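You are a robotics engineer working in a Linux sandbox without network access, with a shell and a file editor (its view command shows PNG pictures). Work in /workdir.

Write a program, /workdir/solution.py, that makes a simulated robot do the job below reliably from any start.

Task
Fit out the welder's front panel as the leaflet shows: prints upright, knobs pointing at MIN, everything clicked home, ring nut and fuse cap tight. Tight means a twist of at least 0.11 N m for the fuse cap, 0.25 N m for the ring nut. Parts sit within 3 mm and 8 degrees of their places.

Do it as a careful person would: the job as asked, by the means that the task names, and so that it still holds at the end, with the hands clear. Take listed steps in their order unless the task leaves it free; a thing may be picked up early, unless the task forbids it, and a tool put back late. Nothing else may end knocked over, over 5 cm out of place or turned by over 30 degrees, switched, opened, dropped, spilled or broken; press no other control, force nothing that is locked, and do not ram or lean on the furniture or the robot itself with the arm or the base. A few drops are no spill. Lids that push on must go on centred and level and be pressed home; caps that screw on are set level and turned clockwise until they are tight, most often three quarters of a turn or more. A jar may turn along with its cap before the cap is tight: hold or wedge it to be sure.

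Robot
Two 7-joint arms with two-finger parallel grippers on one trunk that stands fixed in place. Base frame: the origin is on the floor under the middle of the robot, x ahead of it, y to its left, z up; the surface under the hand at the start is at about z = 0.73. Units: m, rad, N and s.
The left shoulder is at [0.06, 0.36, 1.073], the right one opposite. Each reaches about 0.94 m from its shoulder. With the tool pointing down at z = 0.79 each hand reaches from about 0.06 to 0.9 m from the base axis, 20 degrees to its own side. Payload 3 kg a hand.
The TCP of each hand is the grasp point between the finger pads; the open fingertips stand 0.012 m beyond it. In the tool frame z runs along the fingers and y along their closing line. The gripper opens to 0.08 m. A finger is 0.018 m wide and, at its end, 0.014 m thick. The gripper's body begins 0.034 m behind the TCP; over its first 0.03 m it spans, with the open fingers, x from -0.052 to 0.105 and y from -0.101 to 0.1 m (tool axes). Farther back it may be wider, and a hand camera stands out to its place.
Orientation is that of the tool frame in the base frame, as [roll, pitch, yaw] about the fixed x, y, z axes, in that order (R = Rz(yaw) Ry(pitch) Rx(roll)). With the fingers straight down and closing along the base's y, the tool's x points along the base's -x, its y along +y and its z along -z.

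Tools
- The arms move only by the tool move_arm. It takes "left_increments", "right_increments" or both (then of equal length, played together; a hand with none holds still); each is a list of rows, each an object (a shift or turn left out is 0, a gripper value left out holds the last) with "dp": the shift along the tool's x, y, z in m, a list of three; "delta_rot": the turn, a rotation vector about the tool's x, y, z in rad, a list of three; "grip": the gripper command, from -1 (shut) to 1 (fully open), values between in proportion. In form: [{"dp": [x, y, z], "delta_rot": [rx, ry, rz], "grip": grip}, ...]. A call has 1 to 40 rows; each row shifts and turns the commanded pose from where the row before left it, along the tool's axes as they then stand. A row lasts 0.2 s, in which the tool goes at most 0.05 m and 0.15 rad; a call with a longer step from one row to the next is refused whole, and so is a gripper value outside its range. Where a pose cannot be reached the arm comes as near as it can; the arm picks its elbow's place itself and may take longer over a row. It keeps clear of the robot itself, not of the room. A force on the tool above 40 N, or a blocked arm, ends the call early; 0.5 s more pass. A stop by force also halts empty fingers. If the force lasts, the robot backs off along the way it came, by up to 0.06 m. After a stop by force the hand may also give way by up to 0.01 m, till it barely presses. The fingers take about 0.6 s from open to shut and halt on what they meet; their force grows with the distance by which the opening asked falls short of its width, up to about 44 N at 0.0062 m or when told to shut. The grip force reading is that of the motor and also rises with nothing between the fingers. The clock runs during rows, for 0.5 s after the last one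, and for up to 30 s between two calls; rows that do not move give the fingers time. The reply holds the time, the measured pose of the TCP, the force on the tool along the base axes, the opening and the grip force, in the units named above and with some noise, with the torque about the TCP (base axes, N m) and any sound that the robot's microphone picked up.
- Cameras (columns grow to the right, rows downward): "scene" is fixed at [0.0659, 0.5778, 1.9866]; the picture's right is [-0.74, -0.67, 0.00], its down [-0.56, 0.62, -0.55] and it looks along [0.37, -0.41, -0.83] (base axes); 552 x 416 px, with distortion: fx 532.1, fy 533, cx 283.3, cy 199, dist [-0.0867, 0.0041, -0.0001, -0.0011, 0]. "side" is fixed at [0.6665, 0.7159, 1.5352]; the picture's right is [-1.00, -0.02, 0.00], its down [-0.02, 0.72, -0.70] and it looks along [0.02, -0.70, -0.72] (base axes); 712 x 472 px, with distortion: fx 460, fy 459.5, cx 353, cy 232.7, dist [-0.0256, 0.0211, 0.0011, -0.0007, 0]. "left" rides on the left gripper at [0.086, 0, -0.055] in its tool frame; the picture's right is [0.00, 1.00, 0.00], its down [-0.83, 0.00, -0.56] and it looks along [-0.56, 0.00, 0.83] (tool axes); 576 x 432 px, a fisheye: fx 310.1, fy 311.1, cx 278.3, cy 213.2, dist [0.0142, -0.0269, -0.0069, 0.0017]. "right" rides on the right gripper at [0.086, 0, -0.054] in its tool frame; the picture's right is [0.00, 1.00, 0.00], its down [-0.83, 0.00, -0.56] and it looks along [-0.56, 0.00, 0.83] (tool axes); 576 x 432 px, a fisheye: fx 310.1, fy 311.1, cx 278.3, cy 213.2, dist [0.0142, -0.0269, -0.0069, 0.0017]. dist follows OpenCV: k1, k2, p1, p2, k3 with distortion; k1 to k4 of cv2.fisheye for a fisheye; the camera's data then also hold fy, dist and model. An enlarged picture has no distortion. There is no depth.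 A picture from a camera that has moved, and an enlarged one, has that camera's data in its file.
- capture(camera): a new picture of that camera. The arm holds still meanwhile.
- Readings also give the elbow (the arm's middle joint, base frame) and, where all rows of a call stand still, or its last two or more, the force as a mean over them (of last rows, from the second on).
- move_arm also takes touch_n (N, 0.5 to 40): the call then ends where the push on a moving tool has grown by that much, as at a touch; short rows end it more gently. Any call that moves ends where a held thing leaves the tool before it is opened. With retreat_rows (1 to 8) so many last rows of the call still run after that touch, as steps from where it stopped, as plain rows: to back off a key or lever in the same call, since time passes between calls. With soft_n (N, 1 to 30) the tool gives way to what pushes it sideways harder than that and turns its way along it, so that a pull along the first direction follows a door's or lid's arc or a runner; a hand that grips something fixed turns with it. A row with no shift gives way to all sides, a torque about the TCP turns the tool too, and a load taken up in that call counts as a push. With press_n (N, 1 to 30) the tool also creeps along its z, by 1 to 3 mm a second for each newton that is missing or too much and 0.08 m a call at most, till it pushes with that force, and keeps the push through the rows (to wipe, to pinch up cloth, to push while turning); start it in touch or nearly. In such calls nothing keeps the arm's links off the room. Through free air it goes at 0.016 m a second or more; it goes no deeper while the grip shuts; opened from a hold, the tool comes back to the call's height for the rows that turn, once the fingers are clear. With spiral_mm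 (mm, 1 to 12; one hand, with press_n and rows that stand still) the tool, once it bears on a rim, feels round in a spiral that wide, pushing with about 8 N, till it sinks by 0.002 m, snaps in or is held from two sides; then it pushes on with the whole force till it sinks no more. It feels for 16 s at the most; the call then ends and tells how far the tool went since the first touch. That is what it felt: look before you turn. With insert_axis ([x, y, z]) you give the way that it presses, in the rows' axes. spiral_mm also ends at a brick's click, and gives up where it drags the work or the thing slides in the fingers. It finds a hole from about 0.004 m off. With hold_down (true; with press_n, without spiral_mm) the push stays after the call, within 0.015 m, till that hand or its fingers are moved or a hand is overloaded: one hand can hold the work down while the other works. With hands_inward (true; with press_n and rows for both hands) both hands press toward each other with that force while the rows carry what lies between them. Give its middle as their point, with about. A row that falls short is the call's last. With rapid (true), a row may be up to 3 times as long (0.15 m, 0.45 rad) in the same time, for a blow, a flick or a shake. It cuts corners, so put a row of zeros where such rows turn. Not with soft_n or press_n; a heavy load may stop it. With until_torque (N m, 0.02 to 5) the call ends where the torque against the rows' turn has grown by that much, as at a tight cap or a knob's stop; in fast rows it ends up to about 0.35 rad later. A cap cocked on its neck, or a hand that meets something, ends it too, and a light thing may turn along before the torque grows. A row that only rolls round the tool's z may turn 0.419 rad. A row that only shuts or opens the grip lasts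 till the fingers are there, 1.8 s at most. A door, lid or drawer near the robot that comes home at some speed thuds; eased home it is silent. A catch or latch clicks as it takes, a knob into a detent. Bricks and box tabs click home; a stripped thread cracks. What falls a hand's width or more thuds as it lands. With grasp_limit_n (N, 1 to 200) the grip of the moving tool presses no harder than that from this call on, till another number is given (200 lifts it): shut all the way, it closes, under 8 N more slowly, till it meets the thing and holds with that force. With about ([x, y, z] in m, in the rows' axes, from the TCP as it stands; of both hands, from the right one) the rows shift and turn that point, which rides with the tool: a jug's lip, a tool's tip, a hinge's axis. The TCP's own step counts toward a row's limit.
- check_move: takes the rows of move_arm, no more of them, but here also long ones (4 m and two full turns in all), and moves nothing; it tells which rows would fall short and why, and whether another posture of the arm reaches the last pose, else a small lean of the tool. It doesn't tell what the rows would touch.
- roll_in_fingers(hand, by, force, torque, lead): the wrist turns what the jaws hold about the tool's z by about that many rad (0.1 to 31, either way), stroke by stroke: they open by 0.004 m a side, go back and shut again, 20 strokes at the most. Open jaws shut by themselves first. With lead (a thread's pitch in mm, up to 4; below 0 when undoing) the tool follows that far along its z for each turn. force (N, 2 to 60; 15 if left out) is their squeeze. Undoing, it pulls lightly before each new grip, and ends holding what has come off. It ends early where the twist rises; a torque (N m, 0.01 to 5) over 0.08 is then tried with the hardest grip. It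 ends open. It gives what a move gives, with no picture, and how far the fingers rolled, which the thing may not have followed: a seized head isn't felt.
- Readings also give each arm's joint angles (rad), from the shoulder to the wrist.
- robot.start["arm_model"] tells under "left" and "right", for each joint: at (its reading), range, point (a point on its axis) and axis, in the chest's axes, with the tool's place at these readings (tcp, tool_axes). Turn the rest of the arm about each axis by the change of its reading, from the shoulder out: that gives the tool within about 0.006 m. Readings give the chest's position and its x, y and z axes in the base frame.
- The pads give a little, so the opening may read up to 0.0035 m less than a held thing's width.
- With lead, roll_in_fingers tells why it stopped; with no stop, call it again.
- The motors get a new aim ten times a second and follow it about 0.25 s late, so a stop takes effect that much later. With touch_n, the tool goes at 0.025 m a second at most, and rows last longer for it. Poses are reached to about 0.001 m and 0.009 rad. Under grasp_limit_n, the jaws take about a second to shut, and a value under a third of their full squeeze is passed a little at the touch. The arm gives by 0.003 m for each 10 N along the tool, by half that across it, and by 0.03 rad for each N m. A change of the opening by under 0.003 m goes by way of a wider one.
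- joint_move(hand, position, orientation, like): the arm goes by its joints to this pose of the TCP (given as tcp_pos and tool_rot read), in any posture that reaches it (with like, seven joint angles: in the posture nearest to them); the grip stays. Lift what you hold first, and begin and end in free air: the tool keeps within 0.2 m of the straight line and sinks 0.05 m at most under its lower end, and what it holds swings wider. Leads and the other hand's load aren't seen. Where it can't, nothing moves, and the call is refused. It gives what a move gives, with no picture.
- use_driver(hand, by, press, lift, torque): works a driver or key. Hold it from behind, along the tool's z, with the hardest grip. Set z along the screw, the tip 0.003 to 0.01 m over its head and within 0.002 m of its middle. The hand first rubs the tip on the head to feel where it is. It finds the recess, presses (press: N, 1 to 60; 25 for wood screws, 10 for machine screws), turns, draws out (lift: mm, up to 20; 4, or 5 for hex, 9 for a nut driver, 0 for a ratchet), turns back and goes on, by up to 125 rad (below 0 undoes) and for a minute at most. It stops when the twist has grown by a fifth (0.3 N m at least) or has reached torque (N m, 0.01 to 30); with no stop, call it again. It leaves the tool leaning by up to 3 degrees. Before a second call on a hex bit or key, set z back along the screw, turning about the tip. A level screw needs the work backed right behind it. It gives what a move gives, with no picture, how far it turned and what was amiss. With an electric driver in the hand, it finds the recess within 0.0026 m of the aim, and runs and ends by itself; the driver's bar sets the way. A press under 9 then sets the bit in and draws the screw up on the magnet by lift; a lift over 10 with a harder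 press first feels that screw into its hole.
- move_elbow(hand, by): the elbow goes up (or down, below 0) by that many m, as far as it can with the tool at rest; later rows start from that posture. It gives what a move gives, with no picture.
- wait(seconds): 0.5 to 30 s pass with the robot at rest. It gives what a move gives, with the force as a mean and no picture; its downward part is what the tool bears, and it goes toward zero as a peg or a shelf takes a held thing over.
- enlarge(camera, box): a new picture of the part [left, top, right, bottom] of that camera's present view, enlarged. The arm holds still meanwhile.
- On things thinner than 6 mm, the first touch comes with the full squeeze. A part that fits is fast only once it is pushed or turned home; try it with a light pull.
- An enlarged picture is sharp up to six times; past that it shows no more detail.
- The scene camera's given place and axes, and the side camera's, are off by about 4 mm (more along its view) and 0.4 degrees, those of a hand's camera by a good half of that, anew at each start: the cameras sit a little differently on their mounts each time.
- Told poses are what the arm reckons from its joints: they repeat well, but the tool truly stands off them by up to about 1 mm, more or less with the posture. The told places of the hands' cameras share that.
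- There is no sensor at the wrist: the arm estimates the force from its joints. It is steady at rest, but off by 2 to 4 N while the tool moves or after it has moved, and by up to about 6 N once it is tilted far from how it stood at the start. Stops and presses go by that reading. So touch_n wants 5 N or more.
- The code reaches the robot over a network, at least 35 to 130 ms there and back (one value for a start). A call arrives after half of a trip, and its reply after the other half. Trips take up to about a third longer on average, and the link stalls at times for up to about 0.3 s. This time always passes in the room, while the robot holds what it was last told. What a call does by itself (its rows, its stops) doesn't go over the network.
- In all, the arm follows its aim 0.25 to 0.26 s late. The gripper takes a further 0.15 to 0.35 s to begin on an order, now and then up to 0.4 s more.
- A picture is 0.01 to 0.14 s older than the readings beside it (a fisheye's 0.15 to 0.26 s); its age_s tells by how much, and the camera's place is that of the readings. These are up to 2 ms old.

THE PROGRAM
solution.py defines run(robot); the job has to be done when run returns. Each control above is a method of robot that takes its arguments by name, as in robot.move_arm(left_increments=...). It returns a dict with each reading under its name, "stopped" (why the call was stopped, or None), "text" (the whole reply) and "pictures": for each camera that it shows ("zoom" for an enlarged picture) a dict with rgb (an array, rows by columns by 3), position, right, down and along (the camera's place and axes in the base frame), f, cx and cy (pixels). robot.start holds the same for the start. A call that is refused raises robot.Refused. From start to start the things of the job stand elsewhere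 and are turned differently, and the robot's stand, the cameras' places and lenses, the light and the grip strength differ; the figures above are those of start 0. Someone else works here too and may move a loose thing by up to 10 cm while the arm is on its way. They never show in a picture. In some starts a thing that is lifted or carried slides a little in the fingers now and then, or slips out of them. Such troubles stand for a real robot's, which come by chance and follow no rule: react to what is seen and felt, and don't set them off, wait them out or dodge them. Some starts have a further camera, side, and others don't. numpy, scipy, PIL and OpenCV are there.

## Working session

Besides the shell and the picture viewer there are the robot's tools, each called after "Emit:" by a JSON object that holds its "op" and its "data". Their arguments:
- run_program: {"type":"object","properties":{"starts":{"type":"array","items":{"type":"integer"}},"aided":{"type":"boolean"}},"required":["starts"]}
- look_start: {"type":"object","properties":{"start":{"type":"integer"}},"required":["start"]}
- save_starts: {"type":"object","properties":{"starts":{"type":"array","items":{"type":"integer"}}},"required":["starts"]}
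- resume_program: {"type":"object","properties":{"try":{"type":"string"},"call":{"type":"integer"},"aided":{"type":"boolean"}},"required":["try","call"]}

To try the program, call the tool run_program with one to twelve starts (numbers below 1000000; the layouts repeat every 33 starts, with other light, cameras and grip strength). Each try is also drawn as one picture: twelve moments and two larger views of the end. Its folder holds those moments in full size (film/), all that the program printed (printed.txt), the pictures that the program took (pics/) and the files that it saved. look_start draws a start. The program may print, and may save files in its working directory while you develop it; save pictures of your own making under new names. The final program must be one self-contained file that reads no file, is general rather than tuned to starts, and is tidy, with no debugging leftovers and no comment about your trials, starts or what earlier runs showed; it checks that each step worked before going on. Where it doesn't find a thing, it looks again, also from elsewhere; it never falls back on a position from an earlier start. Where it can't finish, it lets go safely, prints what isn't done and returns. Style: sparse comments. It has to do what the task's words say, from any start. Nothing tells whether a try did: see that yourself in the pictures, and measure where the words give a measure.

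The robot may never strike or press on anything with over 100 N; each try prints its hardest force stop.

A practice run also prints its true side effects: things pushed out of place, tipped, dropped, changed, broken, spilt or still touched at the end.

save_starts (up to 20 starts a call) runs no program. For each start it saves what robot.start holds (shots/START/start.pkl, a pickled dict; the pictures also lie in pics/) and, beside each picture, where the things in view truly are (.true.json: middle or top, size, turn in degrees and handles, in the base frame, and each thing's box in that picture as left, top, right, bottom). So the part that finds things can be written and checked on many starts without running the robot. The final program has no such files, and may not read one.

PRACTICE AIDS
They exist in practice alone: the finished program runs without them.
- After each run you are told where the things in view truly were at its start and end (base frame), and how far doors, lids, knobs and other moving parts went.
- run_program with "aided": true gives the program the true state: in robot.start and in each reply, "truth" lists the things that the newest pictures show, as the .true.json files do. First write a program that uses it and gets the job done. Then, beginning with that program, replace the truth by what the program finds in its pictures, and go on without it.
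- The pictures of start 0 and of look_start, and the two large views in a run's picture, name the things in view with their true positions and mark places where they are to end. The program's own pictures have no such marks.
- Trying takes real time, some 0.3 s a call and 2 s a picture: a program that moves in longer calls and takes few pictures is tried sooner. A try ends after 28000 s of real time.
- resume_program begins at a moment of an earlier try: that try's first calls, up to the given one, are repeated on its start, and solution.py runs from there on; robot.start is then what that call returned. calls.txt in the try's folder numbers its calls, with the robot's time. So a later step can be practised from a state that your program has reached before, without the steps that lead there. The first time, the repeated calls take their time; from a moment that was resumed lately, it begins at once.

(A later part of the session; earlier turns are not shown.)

View /workdir/runs/035_start352/film.png

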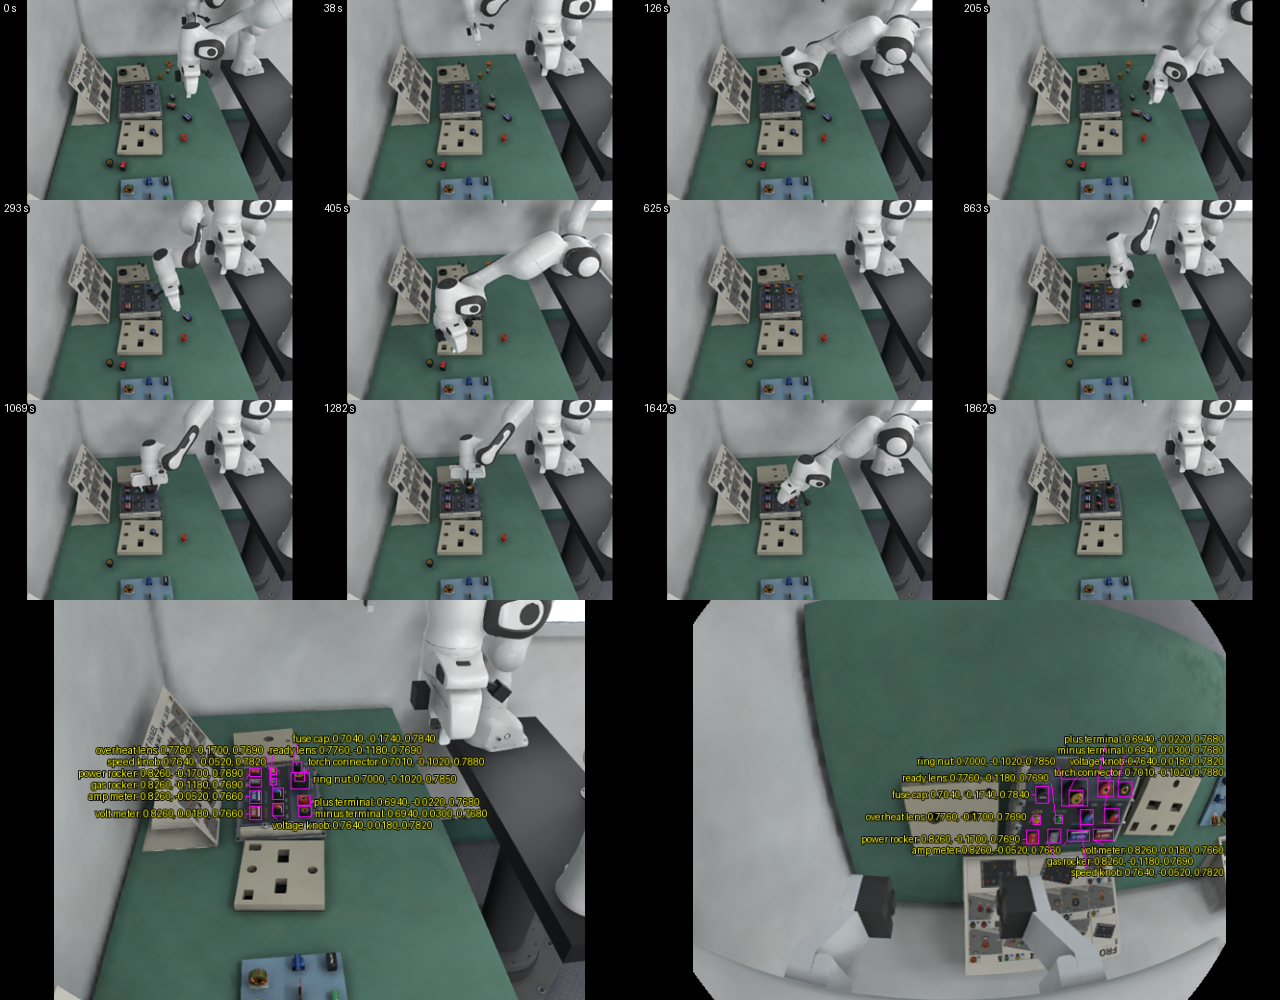

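Emit:
{"op": "run_program", "data": {"starts": [363,364,365,366,367,368,369,370,371,372]}}

```text
start 363: the program ran to its end; ended at 1086 s after 540 calls; force stops 0; side effects: none; picture: runs/036_start363/film.png
truly, at the start (base frame, m): insulating bush middle [0.579, -0.497, 0.741], turned 100.0 degrees; torch connector middle [0.521, -0.253, 0.748], turned 121.0 degrees; panel fuse middle [0.625, -0.324, 0.75], turned -85.0 degrees; volt meter middle [0.516, 0.024, 0.742], turned 73.0 degrees; amp meter middle [0.789, 0.029, 0.747], turned -177.0 degrees; gas rocker middle [0.498, 0.334, 0.745], turned -20.0 degrees; power rocker middle [0.851, 0.372, 0.745], turned 32.0 degrees; voltage knob middle [0.594, 0.161, 0.763], turned -1.0 degrees; speed knob middle [0.596, 0.318, 0.763], turned -91.0 degrees; ready lens middle [0.554, -0.351, 0.745], turned -150.0 degrees; overheat lens middle [0.462, -0.425, 0.745], turned -9.0 degrees; minus terminal middle [0.874, 0.205, 0.745], turned 99.0 degrees; plus terminal middle [0.492, 0.174, 0.745], turned 43.0 degrees; ring nut middle [0.766, -0.343, 0.765], turned -85.0 degrees; fuse cap middle [0.642, -0.408, 0.765], turned -69.0 degrees; control parts board middle [0.667, 0.238, 0.742], turned -91.0 degrees
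truly, at the end (base frame, m): insulating bush middle [0.6, -0.102, 0.777], turned 159.0 degrees; torch connector middle [0.601, -0.102, 0.788], turned -90.0 degrees; volt meter middle [0.726, 0.018, 0.766], turned -90.0 degrees; amp meter middle [0.726, -0.052, 0.766], turned -90.0 degrees; gas rocker middle [0.726, -0.118, 0.769], turned -90.0 degrees; power rocker middle [0.726, -0.17, 0.769], turned -90.0 degrees; voltage knob middle [0.664, 0.018, 0.782], turned -90.0 degrees; speed knob middle [0.664, -0.052, 0.782], turned -89.0 degrees; ready lens middle [0.676, -0.118, 0.769], turned 170.0 degrees; overheat lens middle [0.676, -0.17, 0.769], turned 21.0 degrees; minus terminal middle [0.594, 0.03, 0.768], turned 19.0 degrees; plus terminal middle [0.594, -0.022, 0.768], turned 24.0 degrees; ring nut middle [0.6, -0.102, 0.785], turned -107.0 degrees; fuse cap middle [0.604, -0.174, 0.784], turned -88.0 degrees
the panel is fitted out

start 364: the program ran to its end; ended at 1065 s after 521 calls; force stops 0; side effects: none; picture: runs/036_start364/film.png
truly, at the start (base frame, m): insulating bush middle [0.529, -0.212, 0.741], turned 168.0 degrees; torch connector middle [0.507, 0.075, 0.748], turned 115.0 degrees; panel fuse middle [0.616, -0.301, 0.75], turned -86.0 degrees; volt meter middle [0.497, 0.232, 0.742], turned 74.0 degrees; amp meter middle [0.777, 0.232, 0.742], turned 91.0 degrees; gas rocker middle [0.86, 0.312, 0.745], turned -166.0 degrees; power rocker middle [0.669, 0.436, 0.745], turned -83.0 degrees; voltage knob middle [0.578, 0.202, 0.763], turned 0.0 degrees; speed knob middle [0.597, 0.263, 0.763], turned -152.0 degrees; ready lens middle [0.554, -0.348, 0.745], turned -33.0 degrees; overheat lens middle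 [0.432, -0.258, 0.745], turned -111.0 degrees; minus terminal middle [0.432, 0.065, 0.745], turned -46.0 degrees; plus terminal middle [0.429, 0.17, 0.745], turned 146.0 degrees; ring nut middle [0.755, -0.338, 0.765], turned 6.0 degrees; fuse cap middle [0.621, -0.372, 0.765], turned -134.0 degrees; control parts board middle [0.65, 0.28, 0.742], turned -90.0 degrees
truly, at the end (base frame, m): insulating bush middle [0.6, -0.052, 0.777], turned -174.0 degrees; torch connector middle [0.6, -0.053, 0.788], turned -91.0 degrees; volt meter middle [0.726, 0.068, 0.766], turned -90.0 degrees; amp meter middle [0.726, -0.002, 0.766], turned -90.0 degrees; gas rocker middle [0.726, -0.068, 0.769], turned -90.0 degrees; power rocker middle [0.726, -0.12, 0.769], turned -90.0 degrees; voltage knob middle [0.664, 0.068, 0.782], turned -90.0 degrees; speed knob middle [0.664, -0.002, 0.782], turned -89.0 degrees; ready lens middle [0.676, -0.068, 0.769], turned -73.0 degrees; overheat lens middle [0.676, -0.12, 0.769], turned -60.0 degrees; minus terminal middle [0.594, 0.08, 0.768], turned -65.0 degrees; plus terminal middle [0.594, 0.028, 0.768], turned 126.0 degrees; ring nut middle [0.6, -0.052, 0.785], turned -15.0 degrees; fuse cap middle [0.604, -0.124, 0.784], turned -94.0 degrees
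the panel is fitted out

start 365: the program ran to its end; ended at 1280 s after 642 calls; force stops 0; side effects: none; picture: runs/036_start365/film.png
truly, at the start (base frame, m): insulating bush middle [0.611, -0.535, 0.741], turned -93.0 degrees; torch connector middle [0.7, -0.32, 0.754], turned -90.0 degrees; panel fuse middle [0.638, -0.334, 0.75], turned -90.0 degrees; volt meter middle [0.449, 0.22, 0.742], turned 165.0 degrees; amp meter middle [0.421, -0.013, 0.742], turned 151.0 degrees; gas rocker middle [0.663, 0.371, 0.745], turned -15.0 degrees; power rocker middle [0.843, 0.062, 0.745], turned -83.0 degrees; voltage knob middle [0.628, 0.152, 0.763], turned 0.0 degrees; speed knob middle [0.628, 0.309, 0.763], turned -90.0 degrees; ready lens middle [0.577, -0.267, 0.745], turned -115.0 degrees; overheat lens middle [0.507, -0.202, 0.745], turned 21.0 degrees; minus terminal middle [0.527, -0.011, 0.745], turned -100.0 degrees; plus terminal middle [0.846, 0.18, 0.745], turned 117.0 degrees; ring nut middle [0.777, -0.364, 0.765], turned -90.0 degrees; fuse cap middle [0.638, -0.44, 0.765], turned -90.0 degrees; torch parts board middle [0.715, -0.364, 0.742], turned -90.0 degrees
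truly, at the end (base frame, m): insulating bush middle [0.651, -0.102, 0.777], turned 37.0 degrees; torch connector middle [0.651, -0.102, 0.788], turned -91.0 degrees; volt meter middle [0.776, 0.018, 0.766], turned -90.0 degrees; amp meter middle [0.776, -0.052, 0.766], turned -90.0 degrees; gas rocker middle [0.776, -0.118, 0.769], turned -90.0 degrees; power rocker middle [0.776, -0.17, 0.769], turned -90.0 degrees; voltage knob middle [0.714, 0.018, 0.782], turned -91.0 degrees; speed knob middle [0.714, -0.052, 0.782], turned -93.0 degrees; ready lens middle [0.726, -0.118, 0.769], turned -105.0 degrees; overheat lens middle [0.726, -0.17, 0.769], turned -19.0 degrees; minus terminal middle [0.644, 0.03, 0.768], turned -85.0 degrees; plus terminal middle [0.644, -0.022, 0.768], turned 87.0 degrees; ring nut middle [0.65, -0.102, 0.785], turned -53.0 degrees; fuse cap middle [0.654, -0.174, 0.784], turned -87.0 degrees
the gas rocker has moved
the minus terminal slipped out of the fingers
the panel is fitted out

start 366: the program ran to its end; ended at 1238 s after 603 calls; force stops 1, the hardest at 40 N; side effects: none; picture: runs/036_start366/film.png
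truly, at the start (base frame, m): insulating bush middle [0.438, -0.261, 0.741], turned -32.0 degrees; torch connector middle [0.573, -0.532, 0.748], turned -155.0 degrees; panel fuse middle [0.589, -0.323, 0.75], turned -94.0 degrees; volt meter middle [0.45, -0.021, 0.742], turned -168.0 degrees; amp meter middle [0.593, 0.402, 0.742], turned -114.0 degrees; gas rocker middle [0.488, 0.044, 0.745], turned -119.0 degrees; power rocker middle [0.791, 0.292, 0.745], turned 175.0 degrees; voltage knob middle [0.578, 0.152, 0.763], turned 0.0 degrees; speed knob middle [0.578, 0.309, 0.763], turned -90.0 degrees; ready lens middle [0.461, -0.197, 0.745], turned 125.0 degrees; overheat lens middle [0.501, -0.276, 0.745], turned 30.0 degrees; minus terminal middle [0.788, 0.11, 0.745], turned -119.0 degrees; plus terminal middle [0.853, 0.38, 0.745], turned -175.0 degrees; ring nut middle [0.734, -0.366, 0.765], turned -94.0 degrees; fuse cap middle [0.581, -0.43, 0.765], turned -94.0 degrees; torch parts board middle [0.663, -0.359, 0.742], turned -94.0 degrees
truly, at the end (base frame, m): insulating bush middle [0.601, -0.102, 0.777], turned -21.0 degrees; torch connector middle [0.601, -0.102, 0.788], turned -90.0 degrees; volt meter middle [0.726, 0.018, 0.766], turned -90.0 degrees; amp meter middle [0.726, -0.052, 0.766], turned -90.0 degrees; gas rocker middle [0.726, -0.118, 0.769], turned -90.0 degrees; power rocker middle [0.726, -0.17, 0.769], turned -90.0 degrees; voltage knob middle [0.664, 0.018, 0.782], turned -90.0 degrees; speed knob middle [0.664, -0.052, 0.782], turned -89.0 degrees; ready lens middle [0.676, -0.118, 0.769], turned 127.0 degrees; overheat lens middle [0.676, -0.17, 0.769], turned -9.0 degrees; minus terminal middle [0.594, 0.03, 0.768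], turned 168.0 degrees; plus terminal middle [0.594, -0.022, 0.768], turned 155.0 degrees; ring nut middle [0.6, -0.102, 0.785], turned -45.0 degrees; fuse cap middle [0.604, -0.174, 0.784], turned -87.0 degrees
the ready lens has moved
the panel is fitted out

start 367: the program ran to its end; ended at 1404 s after 683 calls; force stops 0; side effects: none; picture: runs/036_start367/film.png
truly, at the start (base frame, m): insulating bush middle [0.594, -0.234, 0.741], turned -177.0 degrees; torch connector middle [0.555, -0.478, 0.748], turned 153.0 degrees; panel fuse middle [0.679, -0.267, 0.75], turned -96.0 degrees; volt meter middle [0.868, 0.343, 0.742], turned 84.0 degrees; amp meter middle [0.69, 0.457, 0.742], turned -146.0 degrees; gas rocker middle [0.861, 0.114, 0.742], turned 175.0 degrees; power rocker middle [0.848, 0.247, 0.745], turned -116.0 degrees; voltage knob middle [0.621, 0.163, 0.744], turned -178.0 degrees; speed knob middle [0.628, 0.359, 0.763], turned -90.0 degrees; ready lens middle [0.611, -0.286, 0.745], turned 6.0 degrees; overheat lens middle [0.535, -0.313, 0.745], turned 131.0 degrees; minus terminal middle [0.517, 0.055, 0.745], turned 19.0 degrees; plus terminal middle [0.495, 0.246, 0.745], turned 135.0 degrees; ring nut middle [0.814, -0.31, 0.765], turned -96.0 degrees; fuse cap middle [0.669, -0.373, 0.765], turned -96.0 degrees; control parts board middle [0.7, 0.28, 0.742], turned -90.0 degrees
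truly, at the end (base frame, m): insulating bush middle [0.65, -0.051, 0.777], turned 174.0 degrees; torch connector middle [0.651, -0.051, 0.788], turned -90.0 degrees; volt meter middle [0.776, 0.068, 0.766], turned -90.0 degrees; amp meter middle [0.776, -0.002, 0.766], turned -90.0 degrees; gas rocker middle [0.776, -0.068, 0.769], turned -90.0 degrees; power rocker middle [0.776, -0.12, 0.769], turned -89.0 degrees; voltage knob middle [0.714, 0.068, 0.782], turned -90.0 degrees; speed knob middle [0.714, -0.002, 0.782], turned -90.0 degrees; ready lens middle [0.726, -0.068, 0.769], turned -25.0 degrees; overheat lens middle [0.726, -0.12, 0.769], turned 100.0 degrees; minus terminal middle [0.644, 0.08, 0.768], turned 29.0 degrees; plus terminal middle [0.644, 0.028, 0.768], turned 115.0 degrees; ring nut middle [0.65, -0.052, 0.785], turned -117.0 degrees; fuse cap middle [0.654, -0.124, 0.784], turned -87.0 degrees
the panel is fitted out

start 368: the program ran to its end; ended at 1190 s after 574 calls; force stops 0; side effects: none; picture: runs/036_start368/film.png
truly, at the start (base frame, m): insulating bush middle [0.407, -0.554, 0.741], turned -31.0 degrees; torch connector middle [0.85, -0.43, 0.748], turned 129.0 degrees; panel fuse middle [0.573, -0.43, 0.75], turned -89.0 degrees; volt meter middle [0.507, -0.195, 0.744], turned -104.0 degrees; amp meter middle [0.435, 0.159, 0.742], turned -106.0 degrees; gas rocker middle [0.499, 0.029, 0.745], turned 38.0 degrees; power rocker middle [0.867, 0.167, 0.745], turned 137.0 degrees; voltage knob middle [0.574, 0.006, 0.743], turned -166.0 degrees; speed knob middle [0.577, 0.136, 0.763], turned -34.0 degrees; ready lens middle [0.418, -0.265, 0.745], turned -1.0 degrees; overheat lens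 middle [0.426, -0.498, 0.745], turned -154.0 degrees; minus terminal middle [0.848, 0.11, 0.745], turned 110.0 degrees; plus terminal middle [0.891, 0.23, 0.745], turned 153.0 degrees; ring nut middle [0.696, -0.463, 0.765], turned 167.0 degrees; fuse cap middle [0.574, -0.537, 0.765], turned -89.0 degrees; control parts board middle [0.65, 0.13, 0.742], turned -90.0 degrees
truly, at the end (base frame, m): torch connector middle [0.601, -0.202, 0.788], turned -86.0 degrees; volt meter middle [0.726, -0.082, 0.766], turned -89.0 degrees; amp meter middle [0.726, -0.152, 0.766], turned -91.0 degrees; gas rocker middle [0.726, -0.218, 0.769], turned -89.0 degrees; power rocker middle [0.726, -0.27, 0.769], turned -90.0 degrees; voltage knob middle [0.664, -0.082, 0.782], turned -90.0 degrees; speed knob middle [0.664, -0.152, 0.782], turned -91.0 degrees; ready lens middle [0.676, -0.218, 0.769], turned 9.0 degrees; overheat lens middle [0.676, -0.27, 0.769], turned -124.0 degrees; minus terminal middle [0.594, -0.07, 0.768], turned 69.0 degrees; plus terminal middle [0.594, -0.122, 0.768], turned 124.0 degrees; ring nut middle [0.6, -0.202, 0.785], turned -151.0 degrees; fuse cap middle [0.604, -0.274, 0.784], turned -87.0 degrees
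the panel is fitted out

start 369: the program ran to its end; ended at 1202 s after 589 calls; force stops 0; side effects: none; picture: runs/036_start369/film.png
truly, at the start (base frame, m): insulating bush middle [0.637, -0.54, 0.741], turned 37.0 degrees; torch connector middle [0.454, -0.285, 0.748], turned -121.0 degrees; panel fuse middle [0.574, -0.339, 0.75], turned -90.0 degrees; volt meter middle [0.523, -0.089, 0.746], turned -125.0 degrees; amp meter middle [0.897, 0.256, 0.742], turned -30.0 degrees; gas rocker middle [0.561, 0.382, 0.745], turned 58.0 degrees; power rocker middle [0.809, 0.234, 0.745], turned 98.0 degrees; voltage knob middle [0.579, 0.098, 0.743], turned 28.0 degrees; speed knob middle [0.59, 0.236, 0.763], turned -22.0 degrees; ready lens middle [0.498, -0.025, 0.745], turned -55.0 degrees; overheat lens middle [0.839, -0.318, 0.745], turned 25.0 degrees; minus terminal middle [0.39, 0.2, 0.745], turned -37.0 degrees; plus terminal middle [0.444, 0.131, 0.745], turned 0.0 degrees; ring nut middle [0.712, -0.37, 0.765], turned -90.0 degrees; fuse cap middle [0.574, -0.446, 0.765], turned -90.0 degrees; control parts board middle [0.65, 0.23, 0.742], turned -90.0 degrees
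truly, at the end (base frame, m): insulating bush middle [0.6, -0.102, 0.777], turned 168.0 degrees; torch connector middle [0.6, -0.103, 0.788], turned -90.0 degrees; volt meter middle [0.726, 0.018, 0.766], turned -90.0 degrees; amp meter middle [0.726, -0.052, 0.766], turned -90.0 degrees; gas rocker middle [0.726, -0.118, 0.769], turned -90.0 degrees; power rocker middle [0.726, -0.17, 0.769], turned -90.0 degrees; voltage knob middle [0.664, 0.018, 0.782], turned -89.0 degrees; speed knob middle [0.664, -0.052, 0.782], turned -90.0 degrees; ready lens middle [0.676, -0.118, 0.769], turned -95.0 degrees; overheat lens middle [0.676, -0.17, 0.769], turned -15.0 degrees; minus terminal middle [0.594, 0.03, 0.768], turned -57.0 degrees; plus terminal middle [0.594, -0.022, 0.768], turned -20.0 degrees; ring nut middle [0.6, -0.102, 0.785], turned -46.0 degrees; fuse cap middle [0.604, -0.174, 0.784], turned -91.0 degrees
the panel is fitted out

start 370: the program ran to its end; ended at 1196 s after 520 calls; force stops 0; side effects: none; picture: runs/036_start370/film.png
truly, at the start (base frame, m): insulating bush middle [0.871, -0.479, 0.741], turned 126.0 degrees; torch connector middle [0.483, -0.281, 0.748], turned 15.0 degrees; panel fuse middle [0.589, -0.446, 0.75], turned -93.0 degrees; volt meter middle [0.575, -0.029, 0.742], turned 86.0 degrees; amp meter middle [0.468, -0.196, 0.742], turned -9.0 degrees; gas rocker middle [0.527, 0.186, 0.745], turned -172.0 degrees; power rocker middle [0.471, 0.155, 0.745], turned -104.0 degrees; voltage knob middle [0.628, 0.052, 0.763], turned 0.0 degrees; speed knob middle [0.628, 0.209, 0.763], turned -90.0 degrees; ready lens middle [0.813, -0.403, 0.745], turned -100.0 degrees; overheat lens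 middle [0.553, -0.229, 0.745], turned -107.0 degrees; minus terminal middle [0.644, 0.306, 0.745], turned -146.0 degrees; plus terminal middle [0.764, 0.287, 0.745], turned 3.0 degrees; ring nut middle [0.726, -0.484, 0.765], turned -93.0 degrees; fuse cap middle [0.583, -0.553, 0.765], turned -93.0 degrees; control parts board middle [0.7, 0.13, 0.742], turned -90.0 degrees
truly, at the end (base frame, m): insulating bush middle [0.651, -0.202, 0.777], turned 156.0 degrees; torch connector middle [0.651, -0.201, 0.788], turned -90.0 degrees; volt meter middle [0.776, -0.082, 0.766], turned -90.0 degrees; amp meter middle [0.776, -0.152, 0.766], turned -90.0 degrees; gas rocker middle [0.776, -0.218, 0.769], turned -90.0 degrees; power rocker middle [0.776, -0.27, 0.769], turned -90.0 degrees; voltage knob middle [0.714, -0.082, 0.782], turned -90.0 degrees; speed knob middle [0.714, -0.152, 0.782], turned -90.0 degrees; ready lens middle [0.726, -0.218, 0.769], turned -70.0 degrees; overheat lens middle [0.726, -0.27, 0.769], turned -147.0 degrees; minus terminal middle [0.644, -0.07, 0.768], turned -147.0 degrees; plus terminal middle [0.644, -0.122, 0.768], turned 3.0 degrees; ring nut middle [0.65, -0.202, 0.785], turned -56.0 degrees; fuse cap middle [0.654, -0.274, 0.784], turned -90.0 degrees
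the fuse cap ended askew
the panel is fitted out

start 371: the program ran to its end; ended at 1494 s after 643 calls; force stops 0; side effects: none; picture: runs/036_start371/film.png
truly, at the start (base frame, m): insulating bush middle [0.452, -0.422, 0.741], turned -72.0 degrees; torch connector middle [0.469, -0.101, 0.748], turned 91.0 degrees; panel fuse middle [0.541, -0.342, 0.75], turned -92.0 degrees; volt meter middle [0.649, 0.401, 0.742], turned -119.0 degrees; amp meter middle [0.386, 0.281, 0.742], turned 112.0 degrees; gas rocker middle [0.779, 0.148, 0.745], turned -126.0 degrees; power rocker middle [0.787, 0.358, 0.745], turned 141.0 degrees; voltage knob middle [0.578, 0.151, 0.763], turned 0.0 degrees; speed knob middle [0.56, 0.28, 0.763], turned 2.0 degrees; ready lens middle [0.789, -0.307, 0.745], turned 113.0 degrees; overheat lens middle [0.549, -0.511, 0.745], turned -103.0 degrees; minus terminal middle [0.477, 0.048, 0.745], turned -154.0 degrees; plus terminal middle [0.399, 0.127, 0.745], turned -129.0 degrees; ring nut middle [0.679, -0.376, 0.765], turned -92.0 degrees; fuse cap middle [0.538, -0.449, 0.765], turned -92.0 degrees; control parts board middle [0.65, 0.23, 0.742], turned -90.0 degrees
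truly, at the end (base frame, m): insulating bush middle [0.6, -0.102, 0.777], turned -26.0 degrees; torch connector middle [0.599, -0.102, 0.788], turned -90.0 degrees; volt meter middle [0.726, 0.018, 0.766], turned -90.0 degrees; amp meter middle [0.726, -0.052, 0.766], turned -90.0 degrees; gas rocker middle [0.726, -0.118, 0.769], turned -90.0 degrees; power rocker middle [0.726, -0.17, 0.769], turned -90.0 degrees; voltage knob middle [0.664, 0.018, 0.782], turned -91.0 degrees; speed knob middle [0.664, -0.052, 0.782], turned -90.0 degrees; ready lens middle [0.676, -0.118, 0.769], turned 74.0 degrees; overheat lens middle [0.676, -0.17, 0.769], turned -73.0 degrees; minus terminal middle [0.594, 0.03, 0.768], turned -154.0 degrees; plus terminal middle [0.594, -0.022, 0.768], turned -149.0 degrees; ring nut middle [0.6, -0.102, 0.785], turned -45.0 degrees; fuse cap middle [0.604, -0.174, 0.784], turned -88.0 degrees
the fingers do not get to the volt meter
the torch connector does not go in
the fuse cap has moved
the fuse cap ended askew
the panel is fitted out

start 372: the program ran to its end; ended at 1294 s after 630 calls; force stops 0; side effects: none; picture: runs/036_start372/film.png
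truly, at the start (base frame, m): insulating bush middle [0.824, -0.328, 0.741], turned -167.0 degrees; torch connector middle [0.514, -0.524, 0.748], turned 84.0 degrees; panel fuse middle [0.574, -0.339, 0.75], turned -90.0 degrees; volt meter middle [0.802, 0.338, 0.742], turned 102.0 degrees; amp meter middle [0.447, 0.12, 0.742], turned -126.0 degrees; gas rocker middle [0.515, 0.277, 0.745], turned -50.0 degrees; power rocker middle [0.41, 0.206, 0.745], turned 14.0 degrees; voltage knob middle [0.577, 0.097, 0.743], turned 32.0 degrees; speed knob middle [0.59, 0.302, 0.763], turned -89.0 degrees; ready lens middle [0.606, -0.564, 0.745], turned 166.0 degrees; overheat lens middle [0.493, -0.432, 0.745], turned -80.0 degrees; minus terminal middle [0.466, 0.02, 0.745], turned 165.0 degrees; plus terminal middle [0.465, -0.069, 0.745], turned 104.0 degrees; ring nut middle [0.712, -0.37, 0.765], turned -90.0 degrees; fuse cap middle [0.576, -0.456, 0.765], turned 11.0 degrees; torch parts board middle [0.65, -0.37, 0.742], turned -90.0 degrees
truly, at the end (base frame, m): insulating bush middle [0.6, -0.102, 0.777], turned 176.0 degrees; torch connector middle [0.601, -0.102, 0.788], turned -90.0 degrees; volt meter middle [0.726, 0.018, 0.766], turned -90.0 degrees; amp meter middle [0.726, -0.052, 0.766], turned -90.0 degrees; gas rocker middle [0.726, -0.118, 0.769], turned -90.0 degrees; power rocker middle [0.726, -0.17, 0.769], turned -90.0 degrees; voltage knob middle [0.664, 0.018, 0.782], turned -92.0 degrees; speed knob middle [0.664, -0.052, 0.782], turned -89.0 degrees; ready lens middle [0.676, -0.118, 0.769], turned -64.0 degrees; overheat lens middle [0.676, -0.17, 0.769], turned -51.0 degrees; minus terminal middle [0.594, 0.03, 0.768], turned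 165.0 degrees; plus terminal middle [0.594, -0.022, 0.768], turned 84.0 degrees; ring nut middle [0.6, -0.102, 0.785], turned -48.0 degrees; fuse cap middle [0.604, -0.174, 0.784], turned -88.0 degrees
the volt meter has moved
the torch connector slipped out of the fingers
the panel is fitted out
```

View /workdir/runs/036_start368/film.png

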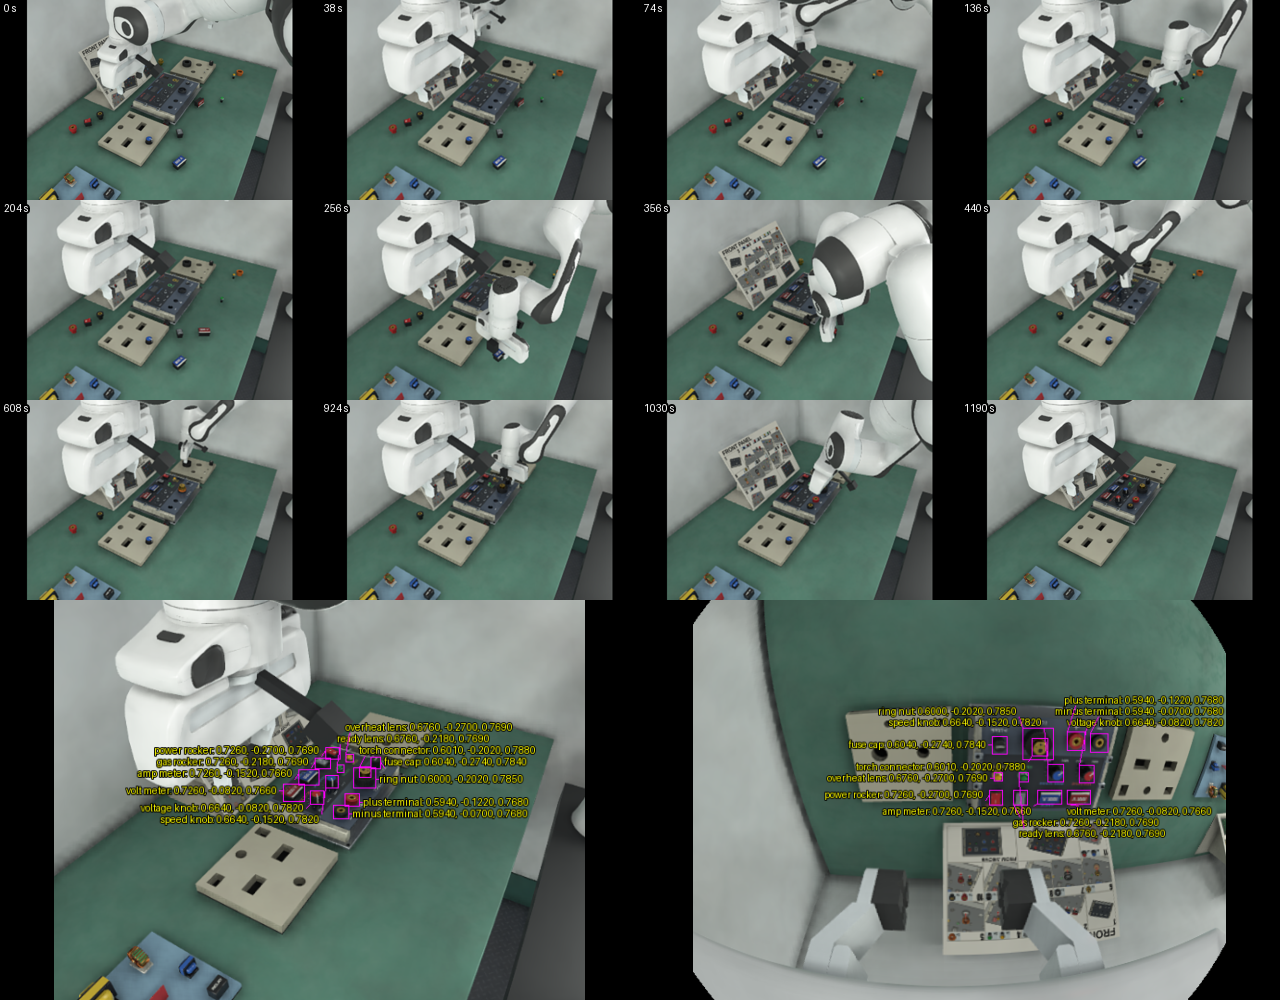

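```bash
cd /workdir; cat dev/build.sh; ls dev src; wc -l src/*; cat dev/show.py | head -60; cat src/a_core.py
```

```text
#!/bin/bash
# build.sh [final]
cd /workdir
if [ "$1" = final ]; then cat src/*.py | grep -v '#DEV' | python3 -c "
import sys; s=sys.stdin.read(); print(s.replace('    job = Job(robot)\n        job.run()','    Job(robot).run()'),end='')" > solution.py
else cat src/*.py dev/spy.py $2 > solution.py; fi
python3 -m py_compile solution.py && wc -l solution.py
dev:
ba.pkl
ba.py
base.py
base2.py
build.sh
drops.py
ed.py
end.py
fz.py
fz1.py
gap.py
odd.py
off.py
rec.py
reg.py
sheet.py
show.py
spy.py
t1.py
t2.py
t3.py
tab.py
util.py
x0.py
x1.py
x2.py
x3.py
x4.py
x5.py
yaws.py

src:
a_core.py
b_view.py
c_bench.py
d_parts.py
e_find.py
f_plan.py
g_job.py
   245 src/a_core.py
   153 src/b_view.py
   251 src/c_bench.py
   431 src/d_parts.py
   374 src/e_find.py
   395 src/f_plan.py
   623 src/g_job.py
  2472 total
import sys,re,glob
# show.py run [regex] : lines round troubles
for d in sorted(glob.glob(f'/workdir/runs/{sys.argv[1]}*')):
    L=open(d+'/log.txt').read().splitlines(); print('==',d.split('/')[-1])
    short=lambda l: re.sub(r'stopped in row (\d+) \((\w+) hand\): ',r'row\1 ',l).replace('the force on the tool changed by as much as was asked; the commanded pose now lies on the row\'s line, as far along as the tool got','touch').replace(' or is held from two sides; the commanded pose is now the measured one','').replace('; the commanded pose is now the measured one','')
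    W=int(sys.argv[4]) if len(sys.argv)>4 else 230
    if len(sys.argv)>3:
        for l in L:
            if int(sys.argv[2])<=int(l.split()[0][1:])<=int(sys.argv[3]): print(short(l)[:W])
    else:
        for l in L:
            if re.search(sys.argv[2],l): print(short(l)[:W])
"""Fits out the welder's front panel, following the leaflet's steps."""
import functools
import itertools
import math

import cv2
import numpy as np
from scipy import ndimage
from scipy.optimize import least_squares, linear_sum_assignment, minimize
from scipy.spatial.transform import Rotation

MM = 0.001
DEG = math.pi / 180
TABLE_Z = 0.73
HANDS = ("left", "right")
DOWN = np.diag([-1.0, 1.0, -1.0])
SHOULDER = {"left": np.array([0.06, 0.36, 1.073]), "right": np.array([0.06, -0.36, 1.073])}
SIDE = {"left": 1, "right": -1}
CAMERA_PITCH = 0.596
ELBOW_UP = [0, -0.45, 0, 2.0, 0, 1.6, 0]


class Trouble(Exception):
    """A step did not work out; the caller may look again and retry."""


# ---------------------------------------------------------------- geometry

def turn(vector):
    return cv2.Rodrigues(np.asarray(vector, float))[0]


def turn_of(matrix):
    return Rotation.from_matrix(matrix).as_rotvec()


def yawed(angle):
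    return turn([0, 0, angle])


def frame(position=(0, 0, 0), rotation=np.eye(3)):
    pose = np.eye(4)
    pose[:3, :3], pose[:3, 3] = rotation, position
    return pose


def inverse(pose):
    return frame(-pose[:3, :3].T @ pose[:3, 3], pose[:3, :3].T)


def apply(pose, points):
    return np.asarray(points) @ pose[:3, :3].T + pose[:3, 3]


def shifted(pose, shift):
    return frame(pose[:3, 3] + shift, pose[:3, :3])


def raised(pose, height):
    return shifted(pose, [0, 0, height])


def unit(vectors):
    return vectors / (np.linalg.norm(vectors, axis=-1, keepdims=True) + 1e-12)


def wrap(angle):
    return (angle + math.pi) % (2 * math.pi) - math.pi


def tilt_of(pose):
    return math.acos(np.clip(pose[2, 2], -1, 1))


def lean_and_yaw(rotation):
    """Splits a rotation into a lean (rotation vector) that follows a turn about the vertical."""
    axis = np.array([-rotation[1, 2], rotation[0, 2], 0.0])
    size = np.linalg.norm(axis)
    lean = axis / size * math.atan2(size, rotation[2, 2]) if size > 1e-9 else np.zeros(3)
    flat = turn(-lean) @ rotation
    return lean, math.atan2(flat[1, 0], flat[0, 0])


# ---------------------------------------------------------------- arms

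def attitude(name, pose):
    """The tool's lean and yaw, the yaw counted so that it never passes through the wrist's stop."""
    lean, yaw = lean_and_yaw(pose[:3, :3] @ DOWN)
    ahead = pose[:3, 3] - SHOULDER[name]
    centre = math.atan2(ahead[1], ahead[0]) - SIDE[name] * 45 * DEG
    return np.array([lean[0], lean[1], centre + wrap(yaw - centre)])


def path_through(name, poses, step, swing=0.14):
    path = [poses[0]]
    for a, b in zip(poses, poses[1:]):
        start = attitude(name, a)
        change = attitude(name, b) - start
        shift = b[:3, 3] - a[:3, 3]
        angle = np.linalg.norm(change[:2]) + abs(change[2])
        count = math.ceil(max(np.linalg.norm(shift) / step, angle / swing) - 1e-6)
        for share in np.arange(1, count + 1) / max(count, 1):
            x, y, yaw = start + share * change
            path.append(frame(a[:3, 3] + share * shift, turn([x, y, 0]) @ yawed(yaw) @ DOWN))
    return path


class Arm:
    def __init__(self, robot, name):
        self.robot, self.name = robot, name
        self.reply = robot.start
        self.lens = robot.start["pictures"][name]
        self.mount = inverse(self.pose) @ camera_frame(self.lens)
        self.correction = np.zeros(6)
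        self.mat_tones, self.heard, self.loaded = [], "", False

    @property
    def pose(self):
        rotation = Rotation.from_euler("xyz", self.reply[self.name + "_tool_rot"]).as_matrix()
        return frame(self.reply[self.name + "_tcp_pos"], rotation)

    @property
    def opening(self):
        return self.reply[self.name + "_opening"]

    @property
    def joints(self):
        return np.array(self.reply[self.name + "_joint angles"])

    @property
    def elbow_out(self):
        return SIDE[self.name] * self.reply[self.name + "_elbow"][1]

    def swing(self, pose, posture):
        """Goes there by the joints; returns whether it got there."""
        orientation = Rotation.from_matrix(pose[:3, :3]).as_euler("xyz").tolist()
        try:
            self.reply = self.robot.joint_move(hand=self.name, position=pose[:3, 3].tolist(),
                                               orientation=orientation, like=list(map(float, posture)))
        except self.robot.Refused:
            return False
        return self.near(pose, 0.02, 0.2)

    def swivel(self):
        """The joints' motion that leaves the tool at rest, and how far that takes the elbow outward."""
        model, link, twists = self.robot.start["arm_model"][self.name], np.eye(4), []
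        for axis, point, angle in zip(np.array(model["axis"]), np.array(model["point"]), self.joints - model["at"]):
            twists.append(np.r_[link[:3, :3] @ axis, np.cross(apply(link, point), link[:3, :3] @ axis)])
            link = link @ frame(point, turn(axis * angle)) @ frame(-point)
        motion = np.linalg.svd(np.transpose(twists))[2][-1]
        spin = motion[:3] @ np.array(twists)[:3, :3]
        return motion, SIDE[self.name] * np.cross(spin, self.reply[self.name + "_elbow"] - SHOULDER[self.name])[1]

    def tuck(self):
        """The elbow drifts as the tool moves; this brings it back in."""
        for _ in range(4):
            excess = self.elbow_out - SIDE[self.name] * Posture(self.name, self.pose[None]).elbow[0, 1]
            if excess < 0.012:
                break
            motion, outward = self.swivel()
            self.swing(self.pose, self.joints - motion * np.clip((excess + 0.01) / outward, -0.7, 0.7))
            self.rest()

    @staticmethod
    def rows(path):
        steps = [inverse(a) @ b for a, b in zip(path, path[1:])]
        return [{"dp": s[:3, 3].round(7).tolist(), "delta_rot": turn_of(s[:3, :3]).round(7).tolist()} for s in steps]

    def send(self, rows, **options):
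        self.reply = self.robot.move_arm(**{self.name + "_increments": rows}, **options)
        self.heard += str(self.reply.get("heard") or "")
        return self.reply

    def move(self, *poses, step=0.04, opening=None, pause=0, leeway=np.inf, **options):
        """Goes through the poses and stands still for some rows; returns whether the last pose was reached.

        leeway: how far out the elbow may go."""
        path = path_through(self.name, [self.pose, *poses], step)
        path += path[-1:] * max(pause, len(path) == 1)
        rows = self.rows(path)
        if opening is not None:
            rows[len(rows) // 3]["grip"] = grip_for(opening)
        elbows = SIDE[self.name] * Posture(self.name, np.array(path)).elbow[:, 1]
        drifts = [0.09 * np.linalg.norm(row["delta_rot"]) + 0.2 * np.linalg.norm(row["dp"]) for row in rows]
        done = 0
        while done < len(rows):
            ahead = elbows[done + 1:] + max(self.elbow_out - elbows[done], 0) + np.cumsum(drifts[done:])
            count = int(np.clip(np.argmax(np.r_[ahead, np.inf] >= leeway), 3, 40))
            if self.send(rows[done:done + count], **options)["stopped"]:
                return False
            done += count
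            if self.elbow_out > leeway - 0.045:
                self.tuck()
        return self.near(poses[-1], 8 * MM, 0.06)

    def ease(self, pose, force=10):
        """Goes there slowly and stops at a touch; returns whether it got there."""
        self.move(pose, step=0.005, touch_n=force)
        return self.near(pose, 2 * MM, 0.03)

    def rest(self):
        self.send([{}])

    def near(self, pose, distance, angle):
        off = inverse(self.pose) @ pose
        return np.linalg.norm(off[:3, 3]) < distance and np.linalg.norm(turn_of(off[:3, :3])) < angle

    def settle(self, pose):
        for _ in range(2):
            if self.near(pose, 0.45 * MM, 0.006):
                break
            self.move(pose)
        return self.near(pose, 2.2 * MM, 0.03)

    def open(self, width):
        self.send([{"grip": grip_for(width)}])

    def shut(self, force):
        self.send([{"grip": -1}], grasp_limit_n=force)

    def roll(self, angle, lead, **options):
        self.reply = self.robot.roll_in_fingers(hand=self.name, by=angle, force=30, lead=lead, **options)
        return self.reply

    def unwind(self):
        """Rolling may leave the last joint near its stop; this turns the tool back."""
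        low, high = self.robot.start["arm_model"][self.name]["range"][6]
        angle = np.clip(self.joints[6], low + 1.2, high - 1.2) - self.joints[6]
        if count := math.ceil(abs(angle) / 0.3):
            self.send([{"delta_rot": [0, 0, float(-SIDE[self.name] * angle / count)]}] * count)

    def looking(self, position, heading, slant):
        """The tool pose that puts the camera there, slanted from the vertical toward the heading."""
        rotation = yawed(heading) @ turn([0, CAMERA_PITCH - slant, 0]) @ DOWN
        return frame(np.asarray(position) - rotation @ self.mount[:3, 3], rotation)


def grip_for(width):
    return float(min(1.0, width / 0.04 - 1))


def camera_frame(picture):
    axes = np.column_stack([picture["right"], picture["down"], picture["along"]])
    left, _, right = np.linalg.svd(axes)
    return frame(picture["position"], left @ right)
```

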